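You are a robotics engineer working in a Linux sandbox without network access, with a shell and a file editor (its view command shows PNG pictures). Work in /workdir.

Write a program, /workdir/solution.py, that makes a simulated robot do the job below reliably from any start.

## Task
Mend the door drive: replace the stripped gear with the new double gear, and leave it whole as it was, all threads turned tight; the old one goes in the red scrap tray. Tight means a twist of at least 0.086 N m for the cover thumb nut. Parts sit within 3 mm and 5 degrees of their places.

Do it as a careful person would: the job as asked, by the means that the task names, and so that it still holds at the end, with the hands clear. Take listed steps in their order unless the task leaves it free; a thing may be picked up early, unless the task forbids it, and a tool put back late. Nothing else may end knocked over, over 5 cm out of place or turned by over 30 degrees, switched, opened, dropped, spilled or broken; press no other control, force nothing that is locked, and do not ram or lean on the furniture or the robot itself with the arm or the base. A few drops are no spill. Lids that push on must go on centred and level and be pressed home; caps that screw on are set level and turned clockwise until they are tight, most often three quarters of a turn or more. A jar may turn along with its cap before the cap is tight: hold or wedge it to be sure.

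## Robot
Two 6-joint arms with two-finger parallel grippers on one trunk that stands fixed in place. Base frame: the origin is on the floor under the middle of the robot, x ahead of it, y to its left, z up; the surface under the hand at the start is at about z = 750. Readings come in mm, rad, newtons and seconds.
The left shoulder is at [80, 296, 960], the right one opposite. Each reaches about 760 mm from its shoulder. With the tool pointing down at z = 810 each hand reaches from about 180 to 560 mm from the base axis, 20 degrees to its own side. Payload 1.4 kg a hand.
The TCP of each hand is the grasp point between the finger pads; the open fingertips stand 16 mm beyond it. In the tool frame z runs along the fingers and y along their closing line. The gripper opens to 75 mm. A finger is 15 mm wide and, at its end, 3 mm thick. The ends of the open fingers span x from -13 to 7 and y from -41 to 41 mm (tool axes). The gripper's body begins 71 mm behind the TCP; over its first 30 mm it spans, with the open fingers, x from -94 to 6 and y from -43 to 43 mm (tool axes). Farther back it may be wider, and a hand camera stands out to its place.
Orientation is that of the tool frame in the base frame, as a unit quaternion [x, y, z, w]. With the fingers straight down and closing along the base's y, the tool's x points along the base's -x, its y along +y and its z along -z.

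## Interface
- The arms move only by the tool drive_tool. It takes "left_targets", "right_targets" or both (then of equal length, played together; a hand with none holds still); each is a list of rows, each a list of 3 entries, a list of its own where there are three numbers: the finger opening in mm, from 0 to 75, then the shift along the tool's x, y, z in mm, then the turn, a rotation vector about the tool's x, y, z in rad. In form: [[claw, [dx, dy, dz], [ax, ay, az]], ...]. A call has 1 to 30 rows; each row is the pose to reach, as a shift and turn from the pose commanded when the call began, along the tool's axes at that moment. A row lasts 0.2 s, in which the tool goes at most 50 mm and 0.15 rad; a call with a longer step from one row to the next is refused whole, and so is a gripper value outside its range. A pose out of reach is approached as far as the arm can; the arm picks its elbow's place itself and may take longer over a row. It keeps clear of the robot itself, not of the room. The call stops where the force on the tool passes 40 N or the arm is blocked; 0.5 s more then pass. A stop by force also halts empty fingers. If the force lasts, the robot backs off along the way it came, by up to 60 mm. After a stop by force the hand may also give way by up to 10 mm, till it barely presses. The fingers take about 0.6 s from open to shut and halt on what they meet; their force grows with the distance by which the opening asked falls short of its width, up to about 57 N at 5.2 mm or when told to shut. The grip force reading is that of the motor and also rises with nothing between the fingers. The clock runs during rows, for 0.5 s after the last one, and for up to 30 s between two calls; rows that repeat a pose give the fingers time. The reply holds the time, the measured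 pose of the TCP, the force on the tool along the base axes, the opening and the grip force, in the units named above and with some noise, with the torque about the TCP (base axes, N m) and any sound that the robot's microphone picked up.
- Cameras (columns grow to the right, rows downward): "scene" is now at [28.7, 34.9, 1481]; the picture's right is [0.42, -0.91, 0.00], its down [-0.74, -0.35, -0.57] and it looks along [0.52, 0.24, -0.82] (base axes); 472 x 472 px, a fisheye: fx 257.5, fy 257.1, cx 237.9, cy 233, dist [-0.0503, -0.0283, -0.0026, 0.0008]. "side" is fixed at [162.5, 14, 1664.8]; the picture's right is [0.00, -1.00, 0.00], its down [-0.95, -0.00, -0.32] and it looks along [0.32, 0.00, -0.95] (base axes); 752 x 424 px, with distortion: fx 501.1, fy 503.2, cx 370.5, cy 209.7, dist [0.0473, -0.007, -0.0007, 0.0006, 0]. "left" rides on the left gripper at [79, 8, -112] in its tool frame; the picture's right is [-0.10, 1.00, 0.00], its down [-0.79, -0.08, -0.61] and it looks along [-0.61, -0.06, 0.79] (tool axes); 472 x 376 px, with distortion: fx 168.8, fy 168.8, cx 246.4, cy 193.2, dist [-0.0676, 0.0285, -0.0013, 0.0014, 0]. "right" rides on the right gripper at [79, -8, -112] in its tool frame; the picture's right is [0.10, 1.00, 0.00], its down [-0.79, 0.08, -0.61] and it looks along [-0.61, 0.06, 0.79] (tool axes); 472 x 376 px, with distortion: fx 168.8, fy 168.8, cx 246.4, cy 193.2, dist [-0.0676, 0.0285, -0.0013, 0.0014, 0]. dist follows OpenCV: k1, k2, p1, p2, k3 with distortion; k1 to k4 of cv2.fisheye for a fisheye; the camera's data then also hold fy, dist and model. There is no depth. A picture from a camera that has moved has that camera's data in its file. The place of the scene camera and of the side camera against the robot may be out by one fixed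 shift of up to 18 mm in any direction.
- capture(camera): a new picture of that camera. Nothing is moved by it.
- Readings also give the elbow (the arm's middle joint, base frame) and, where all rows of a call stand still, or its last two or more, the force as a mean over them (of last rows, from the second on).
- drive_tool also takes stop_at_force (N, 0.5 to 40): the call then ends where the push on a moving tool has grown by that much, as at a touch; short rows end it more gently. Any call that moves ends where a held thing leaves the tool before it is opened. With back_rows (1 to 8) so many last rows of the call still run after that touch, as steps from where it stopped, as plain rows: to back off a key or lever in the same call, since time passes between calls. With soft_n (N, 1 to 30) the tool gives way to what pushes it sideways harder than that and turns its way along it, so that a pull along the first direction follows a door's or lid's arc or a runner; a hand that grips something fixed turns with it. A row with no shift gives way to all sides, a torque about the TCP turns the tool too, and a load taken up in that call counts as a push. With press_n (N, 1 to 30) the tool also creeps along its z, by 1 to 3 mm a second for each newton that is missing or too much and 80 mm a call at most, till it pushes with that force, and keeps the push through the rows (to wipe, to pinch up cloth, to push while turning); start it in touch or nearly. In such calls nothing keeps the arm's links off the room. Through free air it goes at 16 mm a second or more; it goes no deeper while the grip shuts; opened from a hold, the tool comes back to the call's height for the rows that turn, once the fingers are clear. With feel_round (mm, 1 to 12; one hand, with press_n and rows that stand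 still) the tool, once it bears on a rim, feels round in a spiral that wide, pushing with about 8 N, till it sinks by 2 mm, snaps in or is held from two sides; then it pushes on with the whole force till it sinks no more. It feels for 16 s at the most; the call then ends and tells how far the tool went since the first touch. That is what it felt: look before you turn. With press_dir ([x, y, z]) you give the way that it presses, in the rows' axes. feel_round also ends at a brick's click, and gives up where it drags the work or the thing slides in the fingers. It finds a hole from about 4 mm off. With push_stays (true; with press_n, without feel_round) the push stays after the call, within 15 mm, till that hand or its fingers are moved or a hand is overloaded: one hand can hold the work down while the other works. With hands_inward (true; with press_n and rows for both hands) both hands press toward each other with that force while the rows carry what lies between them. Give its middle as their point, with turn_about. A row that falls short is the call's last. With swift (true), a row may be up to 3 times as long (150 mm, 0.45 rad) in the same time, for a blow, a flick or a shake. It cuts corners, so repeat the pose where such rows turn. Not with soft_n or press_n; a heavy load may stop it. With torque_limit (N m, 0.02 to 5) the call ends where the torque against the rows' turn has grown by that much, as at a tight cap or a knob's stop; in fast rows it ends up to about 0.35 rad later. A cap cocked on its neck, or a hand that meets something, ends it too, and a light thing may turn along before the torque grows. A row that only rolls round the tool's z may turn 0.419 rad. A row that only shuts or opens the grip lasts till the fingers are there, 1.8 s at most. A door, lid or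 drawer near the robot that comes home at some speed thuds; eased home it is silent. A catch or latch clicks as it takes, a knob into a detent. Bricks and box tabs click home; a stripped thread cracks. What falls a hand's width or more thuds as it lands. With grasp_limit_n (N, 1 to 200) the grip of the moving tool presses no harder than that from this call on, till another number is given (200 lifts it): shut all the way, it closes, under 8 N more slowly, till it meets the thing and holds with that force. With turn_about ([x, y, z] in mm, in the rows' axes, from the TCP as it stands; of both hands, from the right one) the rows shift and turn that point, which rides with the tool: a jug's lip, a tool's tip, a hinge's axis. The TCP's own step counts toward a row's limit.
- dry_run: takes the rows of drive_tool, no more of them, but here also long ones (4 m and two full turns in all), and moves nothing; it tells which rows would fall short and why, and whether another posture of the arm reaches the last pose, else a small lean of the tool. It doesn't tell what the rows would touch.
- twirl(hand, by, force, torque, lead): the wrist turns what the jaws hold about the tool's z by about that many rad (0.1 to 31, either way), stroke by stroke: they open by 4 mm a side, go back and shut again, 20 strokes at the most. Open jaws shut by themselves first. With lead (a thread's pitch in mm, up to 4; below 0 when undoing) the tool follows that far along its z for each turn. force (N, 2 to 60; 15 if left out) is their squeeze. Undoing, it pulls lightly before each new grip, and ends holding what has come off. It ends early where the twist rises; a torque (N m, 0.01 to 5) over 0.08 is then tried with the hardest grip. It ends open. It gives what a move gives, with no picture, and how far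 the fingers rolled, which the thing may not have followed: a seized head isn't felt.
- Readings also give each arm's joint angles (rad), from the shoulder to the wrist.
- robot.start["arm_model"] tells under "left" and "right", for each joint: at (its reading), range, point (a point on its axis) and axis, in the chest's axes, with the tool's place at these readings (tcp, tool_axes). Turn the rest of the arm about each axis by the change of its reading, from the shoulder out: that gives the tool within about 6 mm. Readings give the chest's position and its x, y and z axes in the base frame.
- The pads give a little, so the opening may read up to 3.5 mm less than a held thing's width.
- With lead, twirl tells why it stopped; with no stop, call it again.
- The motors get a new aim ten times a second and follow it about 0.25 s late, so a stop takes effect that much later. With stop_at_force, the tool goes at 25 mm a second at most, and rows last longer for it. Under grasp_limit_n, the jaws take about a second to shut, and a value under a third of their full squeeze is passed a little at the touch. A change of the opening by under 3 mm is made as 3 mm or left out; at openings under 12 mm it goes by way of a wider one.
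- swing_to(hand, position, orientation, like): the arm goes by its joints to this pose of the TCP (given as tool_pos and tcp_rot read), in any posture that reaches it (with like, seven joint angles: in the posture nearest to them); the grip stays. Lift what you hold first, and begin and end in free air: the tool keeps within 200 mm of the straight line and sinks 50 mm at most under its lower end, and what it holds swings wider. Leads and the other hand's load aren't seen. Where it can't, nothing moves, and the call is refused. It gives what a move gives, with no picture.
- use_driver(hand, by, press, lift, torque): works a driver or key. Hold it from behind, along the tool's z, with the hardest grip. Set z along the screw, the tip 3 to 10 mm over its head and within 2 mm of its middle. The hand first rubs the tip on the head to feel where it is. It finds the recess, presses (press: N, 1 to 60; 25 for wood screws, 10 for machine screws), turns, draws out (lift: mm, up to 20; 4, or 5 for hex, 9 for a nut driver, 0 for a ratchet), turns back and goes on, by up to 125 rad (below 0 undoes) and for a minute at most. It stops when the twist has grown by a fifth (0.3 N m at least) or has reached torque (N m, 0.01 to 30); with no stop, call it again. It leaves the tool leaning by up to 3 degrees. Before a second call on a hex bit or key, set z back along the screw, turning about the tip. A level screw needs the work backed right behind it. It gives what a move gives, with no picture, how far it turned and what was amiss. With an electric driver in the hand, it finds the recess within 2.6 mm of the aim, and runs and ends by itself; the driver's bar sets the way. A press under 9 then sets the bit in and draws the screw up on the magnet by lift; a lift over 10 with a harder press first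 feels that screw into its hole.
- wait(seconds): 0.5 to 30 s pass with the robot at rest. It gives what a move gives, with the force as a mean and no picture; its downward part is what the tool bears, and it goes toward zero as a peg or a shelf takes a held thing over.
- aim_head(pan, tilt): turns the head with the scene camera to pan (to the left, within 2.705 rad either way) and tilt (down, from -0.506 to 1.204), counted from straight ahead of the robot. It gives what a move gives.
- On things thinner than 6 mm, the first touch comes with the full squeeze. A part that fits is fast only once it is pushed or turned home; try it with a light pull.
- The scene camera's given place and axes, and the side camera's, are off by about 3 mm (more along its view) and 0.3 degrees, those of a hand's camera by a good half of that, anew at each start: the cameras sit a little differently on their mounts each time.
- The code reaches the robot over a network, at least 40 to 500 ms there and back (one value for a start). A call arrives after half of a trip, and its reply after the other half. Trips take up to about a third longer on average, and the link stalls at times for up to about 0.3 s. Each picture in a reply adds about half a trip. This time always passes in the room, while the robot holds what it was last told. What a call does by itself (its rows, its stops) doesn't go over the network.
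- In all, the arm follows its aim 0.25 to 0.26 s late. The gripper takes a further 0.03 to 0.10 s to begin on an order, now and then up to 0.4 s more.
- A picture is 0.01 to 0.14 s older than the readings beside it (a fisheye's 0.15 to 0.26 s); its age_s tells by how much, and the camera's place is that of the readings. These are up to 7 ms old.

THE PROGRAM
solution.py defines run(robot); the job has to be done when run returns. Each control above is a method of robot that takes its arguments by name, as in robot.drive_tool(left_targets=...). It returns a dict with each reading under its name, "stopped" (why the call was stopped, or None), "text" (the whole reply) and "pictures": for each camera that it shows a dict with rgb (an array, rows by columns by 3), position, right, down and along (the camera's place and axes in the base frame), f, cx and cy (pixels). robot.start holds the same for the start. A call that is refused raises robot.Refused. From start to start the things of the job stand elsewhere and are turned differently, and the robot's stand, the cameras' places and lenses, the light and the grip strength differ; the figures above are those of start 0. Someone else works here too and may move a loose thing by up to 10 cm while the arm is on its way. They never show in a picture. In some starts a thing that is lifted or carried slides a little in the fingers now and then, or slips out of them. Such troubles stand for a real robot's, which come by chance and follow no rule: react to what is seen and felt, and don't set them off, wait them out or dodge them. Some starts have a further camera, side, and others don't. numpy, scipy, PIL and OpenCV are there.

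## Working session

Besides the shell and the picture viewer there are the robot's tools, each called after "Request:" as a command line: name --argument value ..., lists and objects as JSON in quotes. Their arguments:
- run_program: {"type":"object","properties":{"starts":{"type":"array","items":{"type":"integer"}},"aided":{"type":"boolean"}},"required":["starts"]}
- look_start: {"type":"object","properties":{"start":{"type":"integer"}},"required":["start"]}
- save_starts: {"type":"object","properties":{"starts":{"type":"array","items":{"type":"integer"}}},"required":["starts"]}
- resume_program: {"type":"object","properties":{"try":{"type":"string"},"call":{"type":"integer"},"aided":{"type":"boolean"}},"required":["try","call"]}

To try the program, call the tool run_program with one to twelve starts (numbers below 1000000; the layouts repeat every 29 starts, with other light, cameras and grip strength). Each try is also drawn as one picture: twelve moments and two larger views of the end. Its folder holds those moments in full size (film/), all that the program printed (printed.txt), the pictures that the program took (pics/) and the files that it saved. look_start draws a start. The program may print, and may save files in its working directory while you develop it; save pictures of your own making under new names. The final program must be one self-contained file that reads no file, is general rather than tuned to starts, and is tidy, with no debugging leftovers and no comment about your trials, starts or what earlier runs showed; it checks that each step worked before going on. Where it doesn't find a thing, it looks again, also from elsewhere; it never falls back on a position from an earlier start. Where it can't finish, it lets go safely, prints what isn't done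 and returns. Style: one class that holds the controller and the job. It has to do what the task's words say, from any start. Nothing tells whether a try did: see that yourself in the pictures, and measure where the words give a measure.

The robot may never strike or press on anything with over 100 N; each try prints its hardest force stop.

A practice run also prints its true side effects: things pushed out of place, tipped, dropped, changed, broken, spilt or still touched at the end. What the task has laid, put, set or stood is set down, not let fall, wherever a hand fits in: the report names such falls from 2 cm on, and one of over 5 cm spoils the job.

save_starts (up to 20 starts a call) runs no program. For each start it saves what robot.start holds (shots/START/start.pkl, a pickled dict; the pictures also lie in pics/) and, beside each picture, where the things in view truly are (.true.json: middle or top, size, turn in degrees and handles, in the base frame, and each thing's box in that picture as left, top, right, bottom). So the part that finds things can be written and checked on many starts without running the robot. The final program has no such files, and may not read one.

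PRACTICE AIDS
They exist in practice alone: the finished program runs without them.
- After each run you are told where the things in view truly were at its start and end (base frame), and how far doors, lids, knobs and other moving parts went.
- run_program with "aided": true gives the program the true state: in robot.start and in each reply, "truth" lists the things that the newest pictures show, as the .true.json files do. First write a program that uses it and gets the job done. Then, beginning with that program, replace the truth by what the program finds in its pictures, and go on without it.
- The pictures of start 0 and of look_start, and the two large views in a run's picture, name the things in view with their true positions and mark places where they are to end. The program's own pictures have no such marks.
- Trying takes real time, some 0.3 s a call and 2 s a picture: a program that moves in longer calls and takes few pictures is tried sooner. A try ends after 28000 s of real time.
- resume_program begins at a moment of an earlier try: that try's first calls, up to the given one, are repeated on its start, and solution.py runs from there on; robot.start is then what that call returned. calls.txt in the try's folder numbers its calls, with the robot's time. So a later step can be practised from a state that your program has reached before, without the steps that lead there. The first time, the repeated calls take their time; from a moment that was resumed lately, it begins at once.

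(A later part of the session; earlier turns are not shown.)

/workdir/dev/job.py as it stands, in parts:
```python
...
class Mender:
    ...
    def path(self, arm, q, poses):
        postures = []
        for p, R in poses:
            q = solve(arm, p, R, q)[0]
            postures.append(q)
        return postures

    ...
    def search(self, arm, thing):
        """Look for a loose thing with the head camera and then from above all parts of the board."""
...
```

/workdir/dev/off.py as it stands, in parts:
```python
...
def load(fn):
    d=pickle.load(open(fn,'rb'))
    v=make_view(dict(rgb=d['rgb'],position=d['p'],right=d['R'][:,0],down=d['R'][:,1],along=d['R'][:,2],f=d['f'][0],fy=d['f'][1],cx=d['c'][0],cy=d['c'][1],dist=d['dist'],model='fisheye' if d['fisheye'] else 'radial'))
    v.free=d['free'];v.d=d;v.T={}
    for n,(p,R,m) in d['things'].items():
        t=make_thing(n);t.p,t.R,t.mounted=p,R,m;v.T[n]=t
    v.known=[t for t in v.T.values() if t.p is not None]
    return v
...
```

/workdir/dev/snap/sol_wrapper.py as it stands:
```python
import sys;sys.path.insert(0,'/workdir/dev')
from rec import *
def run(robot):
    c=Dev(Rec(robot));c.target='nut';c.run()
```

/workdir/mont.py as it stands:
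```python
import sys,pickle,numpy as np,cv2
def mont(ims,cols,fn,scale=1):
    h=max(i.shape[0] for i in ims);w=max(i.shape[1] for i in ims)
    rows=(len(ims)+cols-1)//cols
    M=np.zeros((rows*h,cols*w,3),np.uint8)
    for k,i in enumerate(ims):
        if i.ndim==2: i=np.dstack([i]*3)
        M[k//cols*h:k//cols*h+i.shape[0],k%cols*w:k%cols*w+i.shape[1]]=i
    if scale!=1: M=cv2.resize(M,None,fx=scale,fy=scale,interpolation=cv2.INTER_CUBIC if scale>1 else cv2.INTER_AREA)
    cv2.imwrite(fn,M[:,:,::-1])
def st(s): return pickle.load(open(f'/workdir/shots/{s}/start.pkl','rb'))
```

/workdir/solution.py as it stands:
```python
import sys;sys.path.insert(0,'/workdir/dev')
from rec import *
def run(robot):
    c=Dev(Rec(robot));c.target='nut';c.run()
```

```bash
cd /workdir; cp dev/snap/sol_wrapper.py solution.py; python - <<'E'
import sys,re,collections;sys.path.insert(0,'dev')
from off import *
arm,out=pickle.load(open('runs/016_start0/dry.pkl','rb'))
T={};why=collections.Counter()
for y,z,h,lean,t in out:
    m=re.search(r'row (\d): (.*?); short by ([\d.]+) mm and ([\d.]+)',t)
    if m: why[m[1],m[2]]+=1
    T.setdefault((z,round(lean,1),h),[]).append('  ok ' if not m else '%4d%s'%(100+float(m[3]),'b' if 'body' in m[2] and m[1]=='2' else '?'))
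print(why)
for k in sorted(T): print(k,*T[k])
E
```

```text
Counter({('2', "the arm would meet the robot's body"): 132, ('2', 'joint 6 at its end (1 is at the shoulder)'): 6, ('1', 'joint 4 at its end (1 is at the shoulder)'): 4, ('2', 'joint 4, 6 at its end (1 is at the shoulder)'): 1})
(15, 0.0, -1.6)  231b  231b  229b  229b  229b  229b  229b
(15, 0.0, -0.8)  214b  214b  214b  214b  214b  214b  214b
(15, 0.0, 0)  172b  172b  171b  171b  189b  203b  186b
(15, 0.0, 0.8)  213b  213b  213b  213b  213b  213b  213b
(15, np.float64(0.2), -1.6)  229b  229b  229b  229b  229b  229b  229b
(15, np.float64(0.2), -0.8)  242b  241b  241b  241b  241b  242b  223b
(15, np.float64(0.2), 0)  273b  273b  275b  275b  275b  275b  274b
(15, np.float64(0.2), 0.8)  249b  249b  249b  249b  249b  249b  250b
(60, np.float64(0.2), -1.6)  221b  221b  221b  221b  221b  221b  221b
(60, np.float64(0.2), -0.8)  217b  216b  216b  215b  215b  215b  215b
(60, np.float64(0.2), 0)  180b  180b  180b  180b  184b  236b  180b
(60, np.float64(0.2), 0.8)  217b  216b  216b  215b  215b  215b  215b
(110, np.float64(0.2), -1.6)  205b  205b  205b  205b  205b  205b  205b
(110, np.float64(0.2), -0.8)  198b  198b  196b  196b  205b  196b  196b
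(110, np.float64(0.2), 0)  170b  168b  170b  170b  196b  253b  168b
(110, np.float64(0.2), 0.8)  198b  196b  196b  196b  196b  196b  224b
(160, np.float64(0.2), -1.6)   ok    ok    ok    ok   146b  187b  182?
(160, np.float64(0.2), -0.8)   ok    ok    ok   153b  192b  169b  173b
(160, np.float64(0.2), 0)   ok    ok    ok    ok   139b  231b  143b
(160, np.float64(0.2), 0.8)  171?  145?  118?   ok   164b  179b  199b
(215, np.float64(0.2), -1.6)  116?   ok    ok    ok    ok   170b  183?
(215, np.float64(0.2), -0.8)  109?   ok    ok    ok    ok   153b  148b
(215, np.float64(0.2), 0)  117?   ok    ok    ok   120b  143b  128b
(215, np.float64(0.2), 0.8)  141?  145?  118?   ok   138b  160b   ok 
```

```bash
cd /workdir; cat solution.py; python - <<'E'
import pickle,glob,numpy as np
c=np.array([pickle.load(open(f,'rb'))['chest position'] for f in sorted(glob.glob('shots/*/start.pkl'))]);print(len(c),c.min(0),c.max(0))
import sys;sys.path.insert(0,'dev')
for run in sorted(glob.glob('runs/014_*')):
    last={}
    for fn in sorted(glob.glob(run+'/views/*')):
        d=pickle.load(open(fn,'rb'))
        for n in ('tray','drive','new gear','nut','cover','output gear','old gear'):
            p=d['truth'][n][0]
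            if abs(p[2])<2 and d.get('held')!=n:
                if n in last and np.linalg.norm(p-last[n])>12: print(run,fn[-20:],n,last[n].round(),p.round())
                last[n]=p
            elif d.get('held')==n: last.pop(n,None)
E
cat dev/mock.py | head -80
```

```text
import sys;sys.path.insert(0,'/workdir/dev')
from rec import *
def run(robot):
    c=Dev(Rec(robot));c.target='nut';c.run()
32 [-3.000e-01 -2.000e-01  9.598e+02] [2.000e-01 2.000e-01 9.601e+02]
runs/014_start0 ws/0171_close_in.pkl output gear [-210.   18.    0.] [-274.   40.    0.]
import sys,time,traceback;sys.path.insert(0,'/workdir/dev');sys.path.insert(0,'/workdir')
from job import *
from mont import st
from t_scene import truth
np.set_printoptions(precision=1,suppress=True,linewidth=200)
class Robot:
    class Refused(Exception): pass
    def __init__(s,n):
        s.start=st(n);s.t=0;s.calls=0;s.short=[];s.minroom={}
    def reply(s):
        r={'stopped':None}
        for a in (s.c.left,s.c.right):
            q=s.q[a.name];p,R,_=forward(a,q);j=np.zeros(7);j[JOINTS]=q
            r[a.name+'_tool_pos']=s.c.frame@p+s.c.origin;r[a.name+'_tcp_rot']=Rotation.from_matrix(s.c.frame@R).as_quat();r[a.name+'_joint angles']=j
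            r[a.name+'_opening']=s.op[a.name];r[a.name+'_ft_torque']=np.array([0,0,s.c.tq]);r[a.name+'_contact_force']=np.zeros(3)
        return r
    def drive_tool(s,**k):
        s.calls+=1
        for a in (s.c.left,s.c.right):
            rows=k.get(a.name+'_targets')
            if not rows: continue
            assert 1<=len(rows)<=30
            p0,R0,_=forward(a,s.q[a.name]);ld,lr=np.zeros(3),np.eye(3)
            for claw,d,r in rows:
                assert 0<=claw<=75 and np.linalg.norm(d-ld)<50 and np.linalg.norm(turn_of(turn(r)@lr.T))<.15,(claw,d-ld,np.linalg.norm(turn_of(turn(r)@lr.T)))
                ld,lr=np.array(d),turn(r)
                s.q[a.name],miss=inverse(a,p0+R0@d,R0@turn(r),s.q[a.name],a.limits+[[-.04],[.04]])
                if miss>1: s.short.append((s.c.step,round(miss,1)))
                s.op[a.name]=claw if claw else s.c.width
                if s.c.board.p is not None:
                    p,R,_=forward(a,s.q[a.name]);pts=hand_points(s.op[a.name])@R.T+p
                    for t in s.c.known(a.held,s.c.target):
                        g=gap(pts,t) if t.name!='board' else pts[:,2].min()
                        key=(s.c.step[:18],t.name);s.minroom[key]=min(s.minroom.get(key,99),g)
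                    key=(s.c.step[:18],'leaflet');s.minroom[key]=min(s.minroom.get(key,99),.8*(140+.7*pts[:,2]-pts[:,1]).min())
            s.t+=.2*len(rows)+.8
        return s.reply()
    def wait(s,seconds): s.t+=seconds+.6;return s.reply()
    def aim_head(s,**k): pass
class Mock(Mender):
    tq=0;width=0;step='';target=None;turns=0
    def __init__(c,n):
        r=Robot(n);r.c=c;super().__init__(r);r.q={a.name:a.q for a in(c.left,c.right)};r.op={'left':75,'right':75}
        T=truth(n);b=T['drive board'];c.B=(np.array(b['centre'])+[0,0,4-758],spin(np.radians(b['yaw'])))
        c.true={'tray':np.array([205,62,0.]),'new gear':((np.array(T['double gear']['centre'])-b['centre'])@c.B[1])*[1,1,0]};c.notes=[]
    def find_work(c):
        for arm in (c.right,c.left): c.follow(arm,c.line(arm,arm.q,*true_pose(arm,arm.park),40))
        c.move_frame(*c.B);c.board.p=np.zeros(3);c.drive.p=np.array([0,30,0.])
        for t in (c.things['works'],c.old_gear,c.output_gear,c.cover,c.nut): t.mounted=True
        c.carry_along();c.tray.p=c.true['tray'];c.new_gear.p=c.true['new gear']
    def look(c,arm,in_touch=False): c.robot.t+=.2;c.carry_along();return SimpleNamespace()
    def head_view(c): return SimpleNamespace()
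    def spot(c,view,thing,*a,**k): return True
    def check_hold(c,*a,**k): return True
    def squeeze(c,arm,f): c.width=c.target.width;super().squeeze(arm,f)
    def close_in(c,arm,thing,R):
        c.target=thing;c.notes.append('%s h%.1f l%.0f'%(thing.name[:3],heading_of(R),np.degrees(np.arccos(-R[2,2]))));return super().close_in(arm,thing,R)
    def set_down(c,arm,place,yaw,*a): c.notes.append('@%.0f,%.0f'%tuple(place[:2]));return super().set_down(arm,place,yaw,*a)
    def turn_nut(c,arm,a,b,*x,**k):
        c.turns+=b-a
        if c.step.startswith('screw') and c.turns<0: c.tq=.25
        return super().turn_nut(arm,a,b,*x,**k)
    def rise(c,arm,by):
        if by==6 and c.turns<6*2*np.pi: by=1
        return super().rise(arm,by)
    def steps(c):
        def w(n,f):
            def g(): c.step=n;f()
            return g
        return [(n,w(n,f)) for n,f in super().steps()]
if __name__=='__main__':
    import io,contextlib
    for n in map(int,sys.argv[1:]):
        t0=time.time();c=Mock(n);o=io.StringIO()
        with contextlib.redirect_stdout(o):
            try: c.run()
            except Exception: print('Stopped',traceback.format_exc())
        r=c.robot;txt=o.getvalue()
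        print(n,'t %.0f calls %d cpu %.0f'%(r.t,r.calls,time.time()-t0),'new',c.true['new gear'][:2],' '.join(c.notes))
        if 'Stopped' in txt: print('   ',txt[txt.index('Stopped'):][:1500])
```

```bash
cd /workdir; sed -n 1,420p dev/job.py
```

```text
"""Mends the door drive: nut, cover and gears off, the new double gear in, all back on, the old gear into the tray.

The arms are soft and their readings are off by degrees, so every hand picture is fitted to the outlines of
the board and the drive. That gives the hand's true pose. All poses are in the board's frame: the origin is on
its top, x runs along it and y away from the robot. Lengths are in mm, angles in rad.
"""
from types import SimpleNamespace

import cv2
import numpy as np
from scipy.spatial.transform import Rotation

UP = np.array([0.0, 0.0, 1.0])
BOARD_TOP = 758.0
JOINTS = [0, 1, 3, 4, 5, 6]
JOINT_FRICTION = np.array([0.005, 0.015, 0.010, 0.008, 0.005, 0.006])
BEND_RANGE = np.array([1.0, 0.7, 0.7, 0.7, 0.7, 2.5])
LEANS = np.radians([12, 19, 26, 33, 40])
STUD_TOP = 76.0
THREAD_PITCH = 0.8
TWIST = 0.1
# Where parts are laid aside if there is room, from the drive's middle.
NUT_PLACE, GEAR_PLACE, COVER_PLACE, HAND_OVER_PLACE = (-140, -10), (-135, 50), (10, -105), (-125, -90)


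def block(x, y, low, high):
    return np.array([[i * x, j * y, z] for i in (-1, 1) for j in (-1, 1) for z in (low, high)], float)


def drum(radius, low, high):
    return np.array([[radius * np.cos(a), radius * np.sin(a), z]
                     for a in np.arange(24) * np.pi / 12 for z in (low, high)])


# A thing's shape is a list of convex solids. A part also has: its seat on the drive, its height when it rests
# on the tip of its shaft, where on it the fingers go, how wide it is there, the opening and the squeeze for it.
DOUBLE_GEAR = dict(shape=[drum(18.8, 0, 5), drum(7.5, 5, 12), drum(6, 12, 25)], colour="plain", radius=19,
                   seat=(-25, 0, 36), perch=62.0, grip=20, width=11.7, claw=32, squeeze=57)
THINGS = {
    "board": dict(shape=[block(300, 128, -0.01, 0)], colour="green"),
    "drive": dict(shape=[block(85.8, 42, 0, 8.7), block(68, 27, 8, 32), block(63.5, 22.5, 32, 35.3)], colour="plain"),
    "works": dict(shape=[drum(8, 36, 48) - [51, 0, 0], drum(2, 36, 62) - [25, 0, 0], drum(3, 36, 77),
                         drum(8, 36, 48) + [24, 0, 0], block(10, 10, 8, 32) - [45, 33, 0]], seat=(0, 0, 0)),
    "tray": dict(shape=[block(48, 43, 0, 18)], colour="red"),
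    "cover": dict(shape=[block(68, 27, 0, 33.5)], colour="blue",
                  seat=(0, 0, 33), perch=44.5, grip=19, width=54, claw=75, squeeze=20),
    "nut": dict(shape=[drum(8.8, 0, 13)], colour="plain", radius=9,
                seat=(0, 0, 67), perch=STUD_TOP, grip=10, width=16.7, claw=38, squeeze=30),
    "output gear": dict(shape=[drum(16.8, 0, 5), drum(6, 5, 18)], colour="plain", radius=17,
                        seat=(0, 0, 43), perch=STUD_TOP, grip=14, width=12, claw=32, squeeze=57),
    "old gear": DOUBLE_GEAR,
    "new gear": DOUBLE_GEAR,
}


class Trouble(Exception):
    """A step can't be done."""


class Dropped(Trouble):
    """A part has left the fingers."""


# ---------------------------------------------------------------- geometry

def turn(vector):
    return cv2.Rodrigues(np.asarray(vector, float))[0]


def turn_of(matrix):
    return Rotation.from_matrix(matrix).as_rotvec()


def spin(yaw):
    return turn([0, 0, yaw])


def yaw_of(matrix):
    return np.arctan2(matrix[1, 0], matrix[0, 0])


def wrap(angle, period=2 * np.pi):
    return (angle + period / 2) % period - period / 2


def hand_axes(heading, lean):
    """Tool axes with the camera looking along `heading` and the fingers leaning that way."""
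    return spin(heading) @ turn([0, -lean, 0]) @ np.diag([-1.0, 1.0, -1.0])


def heading_of(tool):
    return np.arctan2(-tool[0, 1], tool[1, 1])


def make_thing(name):
    thing = SimpleNamespace(name=name, p=None, R=np.eye(3), radius=None, mounted=False, rise=0.0)
    vars(thing).update(THINGS[name])
    return thing


def placed(thing):
    return [solid @ thing.R.T + thing.p for solid in thing.shape]


def lattice(xs, ys, zs):
    return np.stack(np.meshgrid(xs, ys, zs), -1).reshape(-1, 3).astype(float)


def finger_points(opening, side):
    """Points on one finger, in the tool's frame."""
    z = np.array([17, 5, -8, -20, -44, -68])
    back, thick = np.interp(-z, [-17, 68], [-13, -70]), np.interp(-z, [-17, 20, 68], [4, 16, 30])
    return np.concatenate([lattice([b, b / 2, 8], side * (opening / 2 + np.array([0, t])), [h])
                           for h, b, t in zip(z, back, thick)])


def hand_points(opening):
    """Points on the fingers, the gripper's body and its camera, in the tool's frame."""
    return np.concatenate([finger_points(opening, -1), finger_points(opening, 1),
                           lattice(np.linspace(-94, 20, 6), np.linspace(-44, 44, 5), [-71]),
                           lattice([55, 79, 103], [-30, 0, 30], [-90, -125])])


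def gap(points, thing):
    """How far the points stay from the boxes round a thing's solids."""
    local = (points - thing.p) @ thing.R
    return min(np.linalg.norm(np.maximum(0, np.maximum(s.min(0) - local, local - s.max(0))), axis=-1).min()
               for s in thing.shape)


# ---------------------------------------------------------------- kinematics

def forward(arm, q):
    """Tool position, tool axes and Jacobian at the joint angles q."""
    R, t, points, axes = np.eye(3), np.zeros(3), [], []
    for point, axis, angle in zip(arm.points, arm.axes, q - arm.zero):
        points.append(R @ point + t)
        axes.append(R @ axis)
        Q = turn(axis * angle)
        t, R = t + R @ (point - Q @ point), R @ Q
    p = R @ arm.tcp + t
    return p, R @ arm.tool, np.hstack([np.cross(axes, p - np.array(points)), axes]).T


def inverse(arm, p, R, q, limits=(-9, 9)):
    """Joint angles near q that give the pose, and by how much they miss it. At a limit the tool's lean gives."""
    weight = np.array([1, 1, 1, 80, 80, 80.0])
    q = np.clip(q, *limits)
    for _ in range(30):
        at, axes, J = forward(arm, q)
        miss, J = np.r_[p - at, turn_of(R @ axes.T)] * weight, J * weight[:, None]
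        free = np.ones(6, bool)
        for _ in range(3):
            step = np.linalg.solve((J * free).T @ (J * free) + 2 * np.eye(6), (J * free).T @ miss)
            free &= ~((q <= limits[0]) & (step < 0) | (q >= limits[1]) & (step > 0))
        if np.abs(step).max() < 1e-5:
            break
        q = np.clip(q + step * min(1, 0.3 / np.abs(step).max()), *limits)
    return q, np.abs(miss).max()


def likeness(postures, others):
    return np.exp(-0.5 * (((postures[..., None, :] - others) / BEND_RANGE) ** 2).sum(-1))


def bend(arm, q):
    """How far the true joint angles lie from the readings q, by the pictures so far."""
    return (arm.bend_mean + likeness(q, arm.postures) @ arm.bend_weights
            + arm.bend_rest * np.exp(-0.5 * (((q - arm.bend_at) / BEND_RANGE / 0.25) ** 2).sum()))


def learn_bend(arm, offset, lasting):
    """Take in an offset seen at the present posture; one that isn't lasting counts until the next one."""
    if lasting:
        arm.postures, arm.offsets = np.vstack([arm.postures, arm.q]), np.vstack([arm.offsets, offset])
        arm.bend_mean = arm.offsets.mean(0)
        arm.bend_weights = np.linalg.solve(likeness(arm.postures, arm.postures) + 0.02 * np.eye(len(arm.postures)),
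                                           arm.offsets - arm.bend_mean)
    arm.bend_at = arm.q
    arm.bend_rest = arm.bend_rest + offset - bend(arm, arm.q)


def true_pose(arm, q):
    return forward(arm, q + bend(arm, q))[:2]


def solve(arm, p, R, q, margin=0.0):
    """Joint readings near q at which the tool truly has the pose, and by how much they miss it."""
    for _ in range(2):
        offset = bend(arm, q)
        q, miss = inverse(arm, p, R, q + offset, arm.limits + offset + [[margin], [-margin]])
        q = q - offset
    return q, miss


def radial(arm, p):
    """The heading that points from the arm's shoulder to p."""
    return np.arctan2(*(p - arm.points[0])[1::-1])


def posture(arm, p, R, margin=0.0):
    """As `solve`, for a pose anywhere."""
    q = inverse(arm, p, hand_axes(radial(arm, p), LEANS[1]), arm.zero, arm.limits)[0]
    return solve(arm, p, R, q, margin)


def reaches(arm, p, R):
    return posture(arm, p, R, 0.04)[1] < 0.3


# ---------------------------------------------------------------- pictures

def balanced(rgb):
    """The picture with its colour cast taken out, by the board's green."""
    r, g, b = np.moveaxis(cv2.blur(rgb, (5, 5))[::2, ::2] + 1, -1, 0)
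    board = (g > 1.2 * r) & (g < 1.8 * r) & (g > 1.08 * b) & (g > 80) & (g < 235)
    if board.sum() < 200:
        return rgb
    return rgb * np.float32([np.median((g / r)[board]) / 1.5, 1, np.median((g / b)[board]) / 1.25]).clip(0.9, 1.1)


def make_view(picture):
    """A picture with its camera and, for each colour, a map of where it is and one whose edges are sharp."""
    rgb = balanced(picture["rgb"].astype(np.float32))
    soft = cv2.GaussianBlur(rgb, (0, 0), 0.8) + 6
    log, (r, g, b) = np.log(soft), np.moveaxis(soft, -1, 0)
    gr, gb = log[..., 1] - log[..., 0], log[..., 1] - log[..., 2]
    green = (np.minimum(g - r, 2.2 * (g - b)) / np.minimum(g, 120) / 0.16 - 0.6).clip(0, 1)
    light = np.minimum((g / cv2.dilate(g, np.ones((9, 9))) - 0.45) / 0.3, (0.75 - gr) / 0.15).clip(0, 1)
    blue = np.minimum((gr - gb - 0.25) / 0.2, (0.02 - gb) / 0.1).clip(0, 1)
    red = np.minimum((-gr - 0.35) / 0.2, (0.55 - gb) / 0.2).clip(0, 1)
    axes = np.array([picture["right"], picture["down"], picture["along"]]).T
    return SimpleNamespace(
        rgb=rgb, log=log, green=(green * light, rgb[..., 1] / 2), plain=(1 - green, rgb @ np.float32([0.62, -1, 0.38])),
        blue=(blue, rgb[..., 2] - rgb[..., 1]), red=(red, rgb[..., 0] - rgb[..., 1]), free=np.ones(g.shape, np.uint8),
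        p=np.array(picture["position"], float), R=Rotation.from_matrix(axes).as_matrix(),
        f=np.array([picture["f"], picture.get("fy", picture["f"])]), c=np.array([picture["cx"], picture["cy"]]),
        dist=np.array(picture.get("dist", np.zeros(5)), float), fisheye=picture.get("model") == "fisheye")


def project(view, points):
    X, k = (np.asarray(points, float) - view.p) @ view.R, view.dist
    if view.fisheye:
        r = np.hypot(X[..., 0], X[..., 1]) + 1e-9
        a = np.arctan2(r, X[..., 2])
        gain = a * (1 + k[0] * a ** 2 + k[1] * a ** 4 + k[2] * a ** 6 + k[3] * a ** 8) / r
        u, unseen = X[..., :2] * gain[..., None], a > 1.1
    else:
        z = np.maximum(X[..., 2], 1e-3)
        x, y = X[..., 0] / z, X[..., 1] / z
        r2 = x * x + y * y
        gain = 1 + r2 * (k[0] + r2 * (k[1] + r2 * k[4]))
        u = np.stack([x * gain + 2 * k[2] * x * y + k[3] * (r2 + 2 * x * x),
                      y * gain + k[2] * (r2 + 2 * y * y) + 2 * k[3] * x * y], -1)
        unseen = r2 > 4
    return np.where(unseen[..., None], 20.0, u) * view.f + view.c


def sample(image, pixels):
    grid = pixels.reshape(len(pixels), -1, 2).astype(np.float32)
    values = cv2.remap(image, grid[..., 0], grid[..., 1], cv2.INTER_CUBIC, borderMode=cv2.BORDER_REPLICATE)
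    return values.reshape(pixels.shape[:-1] + image.shape[2:])


def in_sight(view, pixels):
    h, w = view.free.shape
    i = np.clip(pixels.round().astype(int), 0, [w - 1, h - 1])
    return (pixels > 3).all(-1) & (pixels < [w - 4, h - 4]).all(-1) & (view.free[i[..., 1], i[..., 0]] > 0)


def mask_out(view, points):
    pixels = project(view, points)
    pixels = pixels[np.abs(pixels).max(1) < 2000]
    if len(pixels) > 2:
        cv2.fillConvexPoly(view.free, cv2.convexHull(pixels.round().astype(np.int32)), 0)


def plan(view, colour, xs, ys, z):
    """A colour's map as if seen from straight above at height z: the points, the map and what is in sight."""
    points = lattice(xs, ys, [z]).reshape(len(ys), len(xs), 3)
    pixels = project(view, points)
    seen = in_sight(view, pixels)
    return points, sample(getattr(view, colour)[0], pixels).clip(0, 1) * seen, seen


def shadow(eye, points):
    """Where the points appear on the plane z = 0, as seen from `eye`."""
    return eye[:2] + (points[..., :2] - eye[:2]) * eye[2] / np.maximum(eye[2] - points[..., 2:], 1)


def hull(eye, solid):
    """The corners of a convex solid that make up its outline, anticlockwise."""
    return solid[cv2.convexHull(shadow(eye, solid).astype(np.float32), returnPoints=False)[:, 0]]


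def clearance(eye, points, solid):
    """How far outside the solid's outline the points appear."""
    corners = shadow(eye, hull(eye, solid))
    sides = np.roll(corners, -1, 0) - corners
    normals = sides[:, ::-1] * [1, -1] / (np.linalg.norm(sides, axis=1, keepdims=True) + 1e-9)
    return (shadow(eye, points) @ normals.T - (corners * normals).sum(1)).max(-1)


def outline(view, thing, others, step):
    """Points and tangents along a thing's outline, where it is in sight and no other thing is in line with it."""
    solids, parts = placed(thing), []
    rivals = [(solid, 1) for solid in solids] + [(solid, 3) for other in others for solid in placed(other)]
    for solid in solids:
        corners = hull(view.p, solid)
        corners = np.vstack([corners, corners[:1]])
        run = np.r_[0, np.cumsum(np.linalg.norm(np.diff(shadow(view.p, corners), axis=0), axis=1))]
        at = np.arange(step / 2, run[-1], step)
        a, b = (np.column_stack([np.interp(at + s, run, column) for column in corners.T]) for s in (-0.2, 0.2))
        keep = in_sight(view, project(view, a))
        for rival, margin in rivals:
            if rival is not solid:
                keep &= clearance(view.p, a, rival) > margin
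        parts.append(np.stack([(a + b) / 2, b - a], 1)[keep])
    return np.concatenate(parts)


def edge_frames(view, edges):
    u = project(view, edges[:, 0])
    t = project(view, edges[:, 0] + edges[:, 1]) - u
    t /= np.linalg.norm(t, axis=1, keepdims=True) + 1e-9
    return u, t, t[:, ::-1] * [-1, 1]


def find_edges(view, edges, colour, reach):
    """Where the colour falls off across the model's edges: their points, and the pixels and normals found."""
    if not len(edges):
        return np.zeros((0, 3)), np.zeros((0, 2)), np.zeros((0, 2))
    inside, sharp = getattr(view, colour)
    u, t, n = edge_frames(view, edges)
    s = np.arange(-reach - 1.5, reach + 1.51, 0.5)
    profiles = [sample(image, u[:, None] + s[:, None] * n[:, None]) for image in (inside, sharp)]
    fall, drop = (profile[:, :-6] - profile[:, 6:] for profile in profiles)
    fall, s = fall * (drop > 3), s[3:-3]
    best = np.argmax(fall * (1 - 0.3 * np.abs(s) / reach), 1)
    e, s = u + s[best, None] * n, np.arange(-2.5, 2.51, 0.5)
    for _ in range(3):
        line = e[:, None] + s[:, None] * n[:, None]
        profile = sum(sample(sharp, line + k * t[:, None]) for k in (-1, 0, 1)) / 3
        slope = np.maximum(-np.diff(profile), 0) ** 2 + 1e-9
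        e = e + (slope @ (s[1:] - 0.25) / slope.sum(1))[:, None] * n
    found = (fall[np.arange(len(u)), best] > 0.45) & (profile[:, :2].mean(1) - profile[:, -2:].mean(1) > 5)
    found &= in_sight(view, e)
    return edges[found, 0], e[found], n[found]


def fit(residual, x, steps, stiffness, scale):
    """Robust Gauss-Newton fit from x, drawn towards zero; gives the solution and its residuals."""
    stiffness = np.diag(stiffness)
    for _ in range(4):
        r = residual(x)
        J = np.array([(residual(x + d) - r) / d.sum() for d in np.diag(steps)]).T
        w = 1 / (1 + (r / scale) ** 2)
        x = x - np.linalg.solve(J.T @ (J * w[:, None]) + stiffness, J.T @ (w * r) + stiffness @ x)
    return x, residual(x)


def fit_thing(view, thing, others, free_height=False):
    """Shift and turn a thing until its outline lies on the picture's edges; gives the share of it that does."""
    p, R, x = thing.p, thing.R, np.zeros(4)
    stiffness = [1e-3, 1e-3, 1e-3 if free_height else 1e6, 1e9 if thing.radius else 1]
    for reach, scale in ((8, 3), (4, 1.5), (2, 0.8), (2, 0.8)):
        edges = outline(view, thing, others, 1.5 if thing.radius else 4)
        if thing.colour == "plain":
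            edges = edges[clearance(view.p, edges[:, 0], THINGS["board"]["shape"][0]) < -3]
        points, e, n = find_edges(view, edges, thing.colour, reach)
        if len(points) < 8:
            return 0
        local = (points - thing.p) @ thing.R

        def residual(x):
            thing.p, thing.R = p + x[:3], spin(x[3]) @ R
            return ((project(view, local @ thing.R.T + thing.p) - e) * n).sum(1)

        x, r = fit(residual, x, [1e-2, 1e-2, 1e-2, 1e-4], stiffness, scale)
    spread = np.linalg.eigvalsh(n.T @ n)[0]
    return (np.abs(r) < 1.5).sum() / len(edges) if spread > 1.5 else 0


def round_guesses(view, thing, others):
    """Places on the board where a patch of a round thing's size and colour lies."""
    step = 2.0
    points, plain, seen = plan(view, "plain", np.arange(-330, 331, step), np.arange(-160, 161, step), 4)
    seen &= clearance(view.p, points, THINGS["board"]["shape"][0]) < -3
    for solid in (solid for other in others for solid in placed(other)):
        seen &= clearance(view.p, points, solid) > 2
    reach = np.arange(-40, 41, step)
    away = np.hypot(*np.meshgrid(reach, reach))
    zones = away < 0.8 * thing.radius, (away > thing.radius + 4) & (away < thing.radius + 12)

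    def mean(image, zone):
        count = cv2.filter2D(seen.astype(float), -1, zone.astype(float))
        return cv2.filter2D(image * seen.astype(float), -1, zone.astype(float)) / np.maximum(count, 0.4 * zone.sum())

    score = mean(plain, zones[0]) + mean(1 - plain, zones[1]) - 1
    light = sample(view.log, project(view, points))
    red, green, blue = (mean(light[..., i] - light[seen & (plain < 0.1), i].mean(), zones[0]) for i in range(3))
    tan = red - blue > 0.55
    score *= {"old gear": tan, "output gear": ~tan & (green < -0.4), "new gear": ~tan & (green > -0.4),
              "nut": ~tan}[thing.name]
    score *= (np.abs(points[..., :2]) < [296, 124]).all(-1)
    for _ in range(3):
        best = np.unravel_index(score.argmax(), score.shape)
        if score[best] < 0.4:
            break
        yield points[best] * [1, 1, 0], thing.R
        score[np.linalg.norm(points - points[best], axis=-1) < 2 * thing.radius] = 0


def box_guesses(view, thing, base):
    """The place and turn of the largest patch of a thing's colour over the board."""
    z = base + 0.7 * thing.shape[0][:, 2].max()
    points, colour, _ = plan(view, thing.colour, np.arange(-310, 311, 2), np.arange(-140, 131, 2), z)
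    patches = cv2.morphologyEx((colour > 0.5).astype(np.uint8), cv2.MORPH_OPEN, np.ones((5, 5), np.uint8))
    count, labels, stats, _ = cv2.connectedComponentsWithStats(patches)
    for label in 1 + np.argsort(-stats[1:, cv2.CC_STAT_AREA])[:2]:
```

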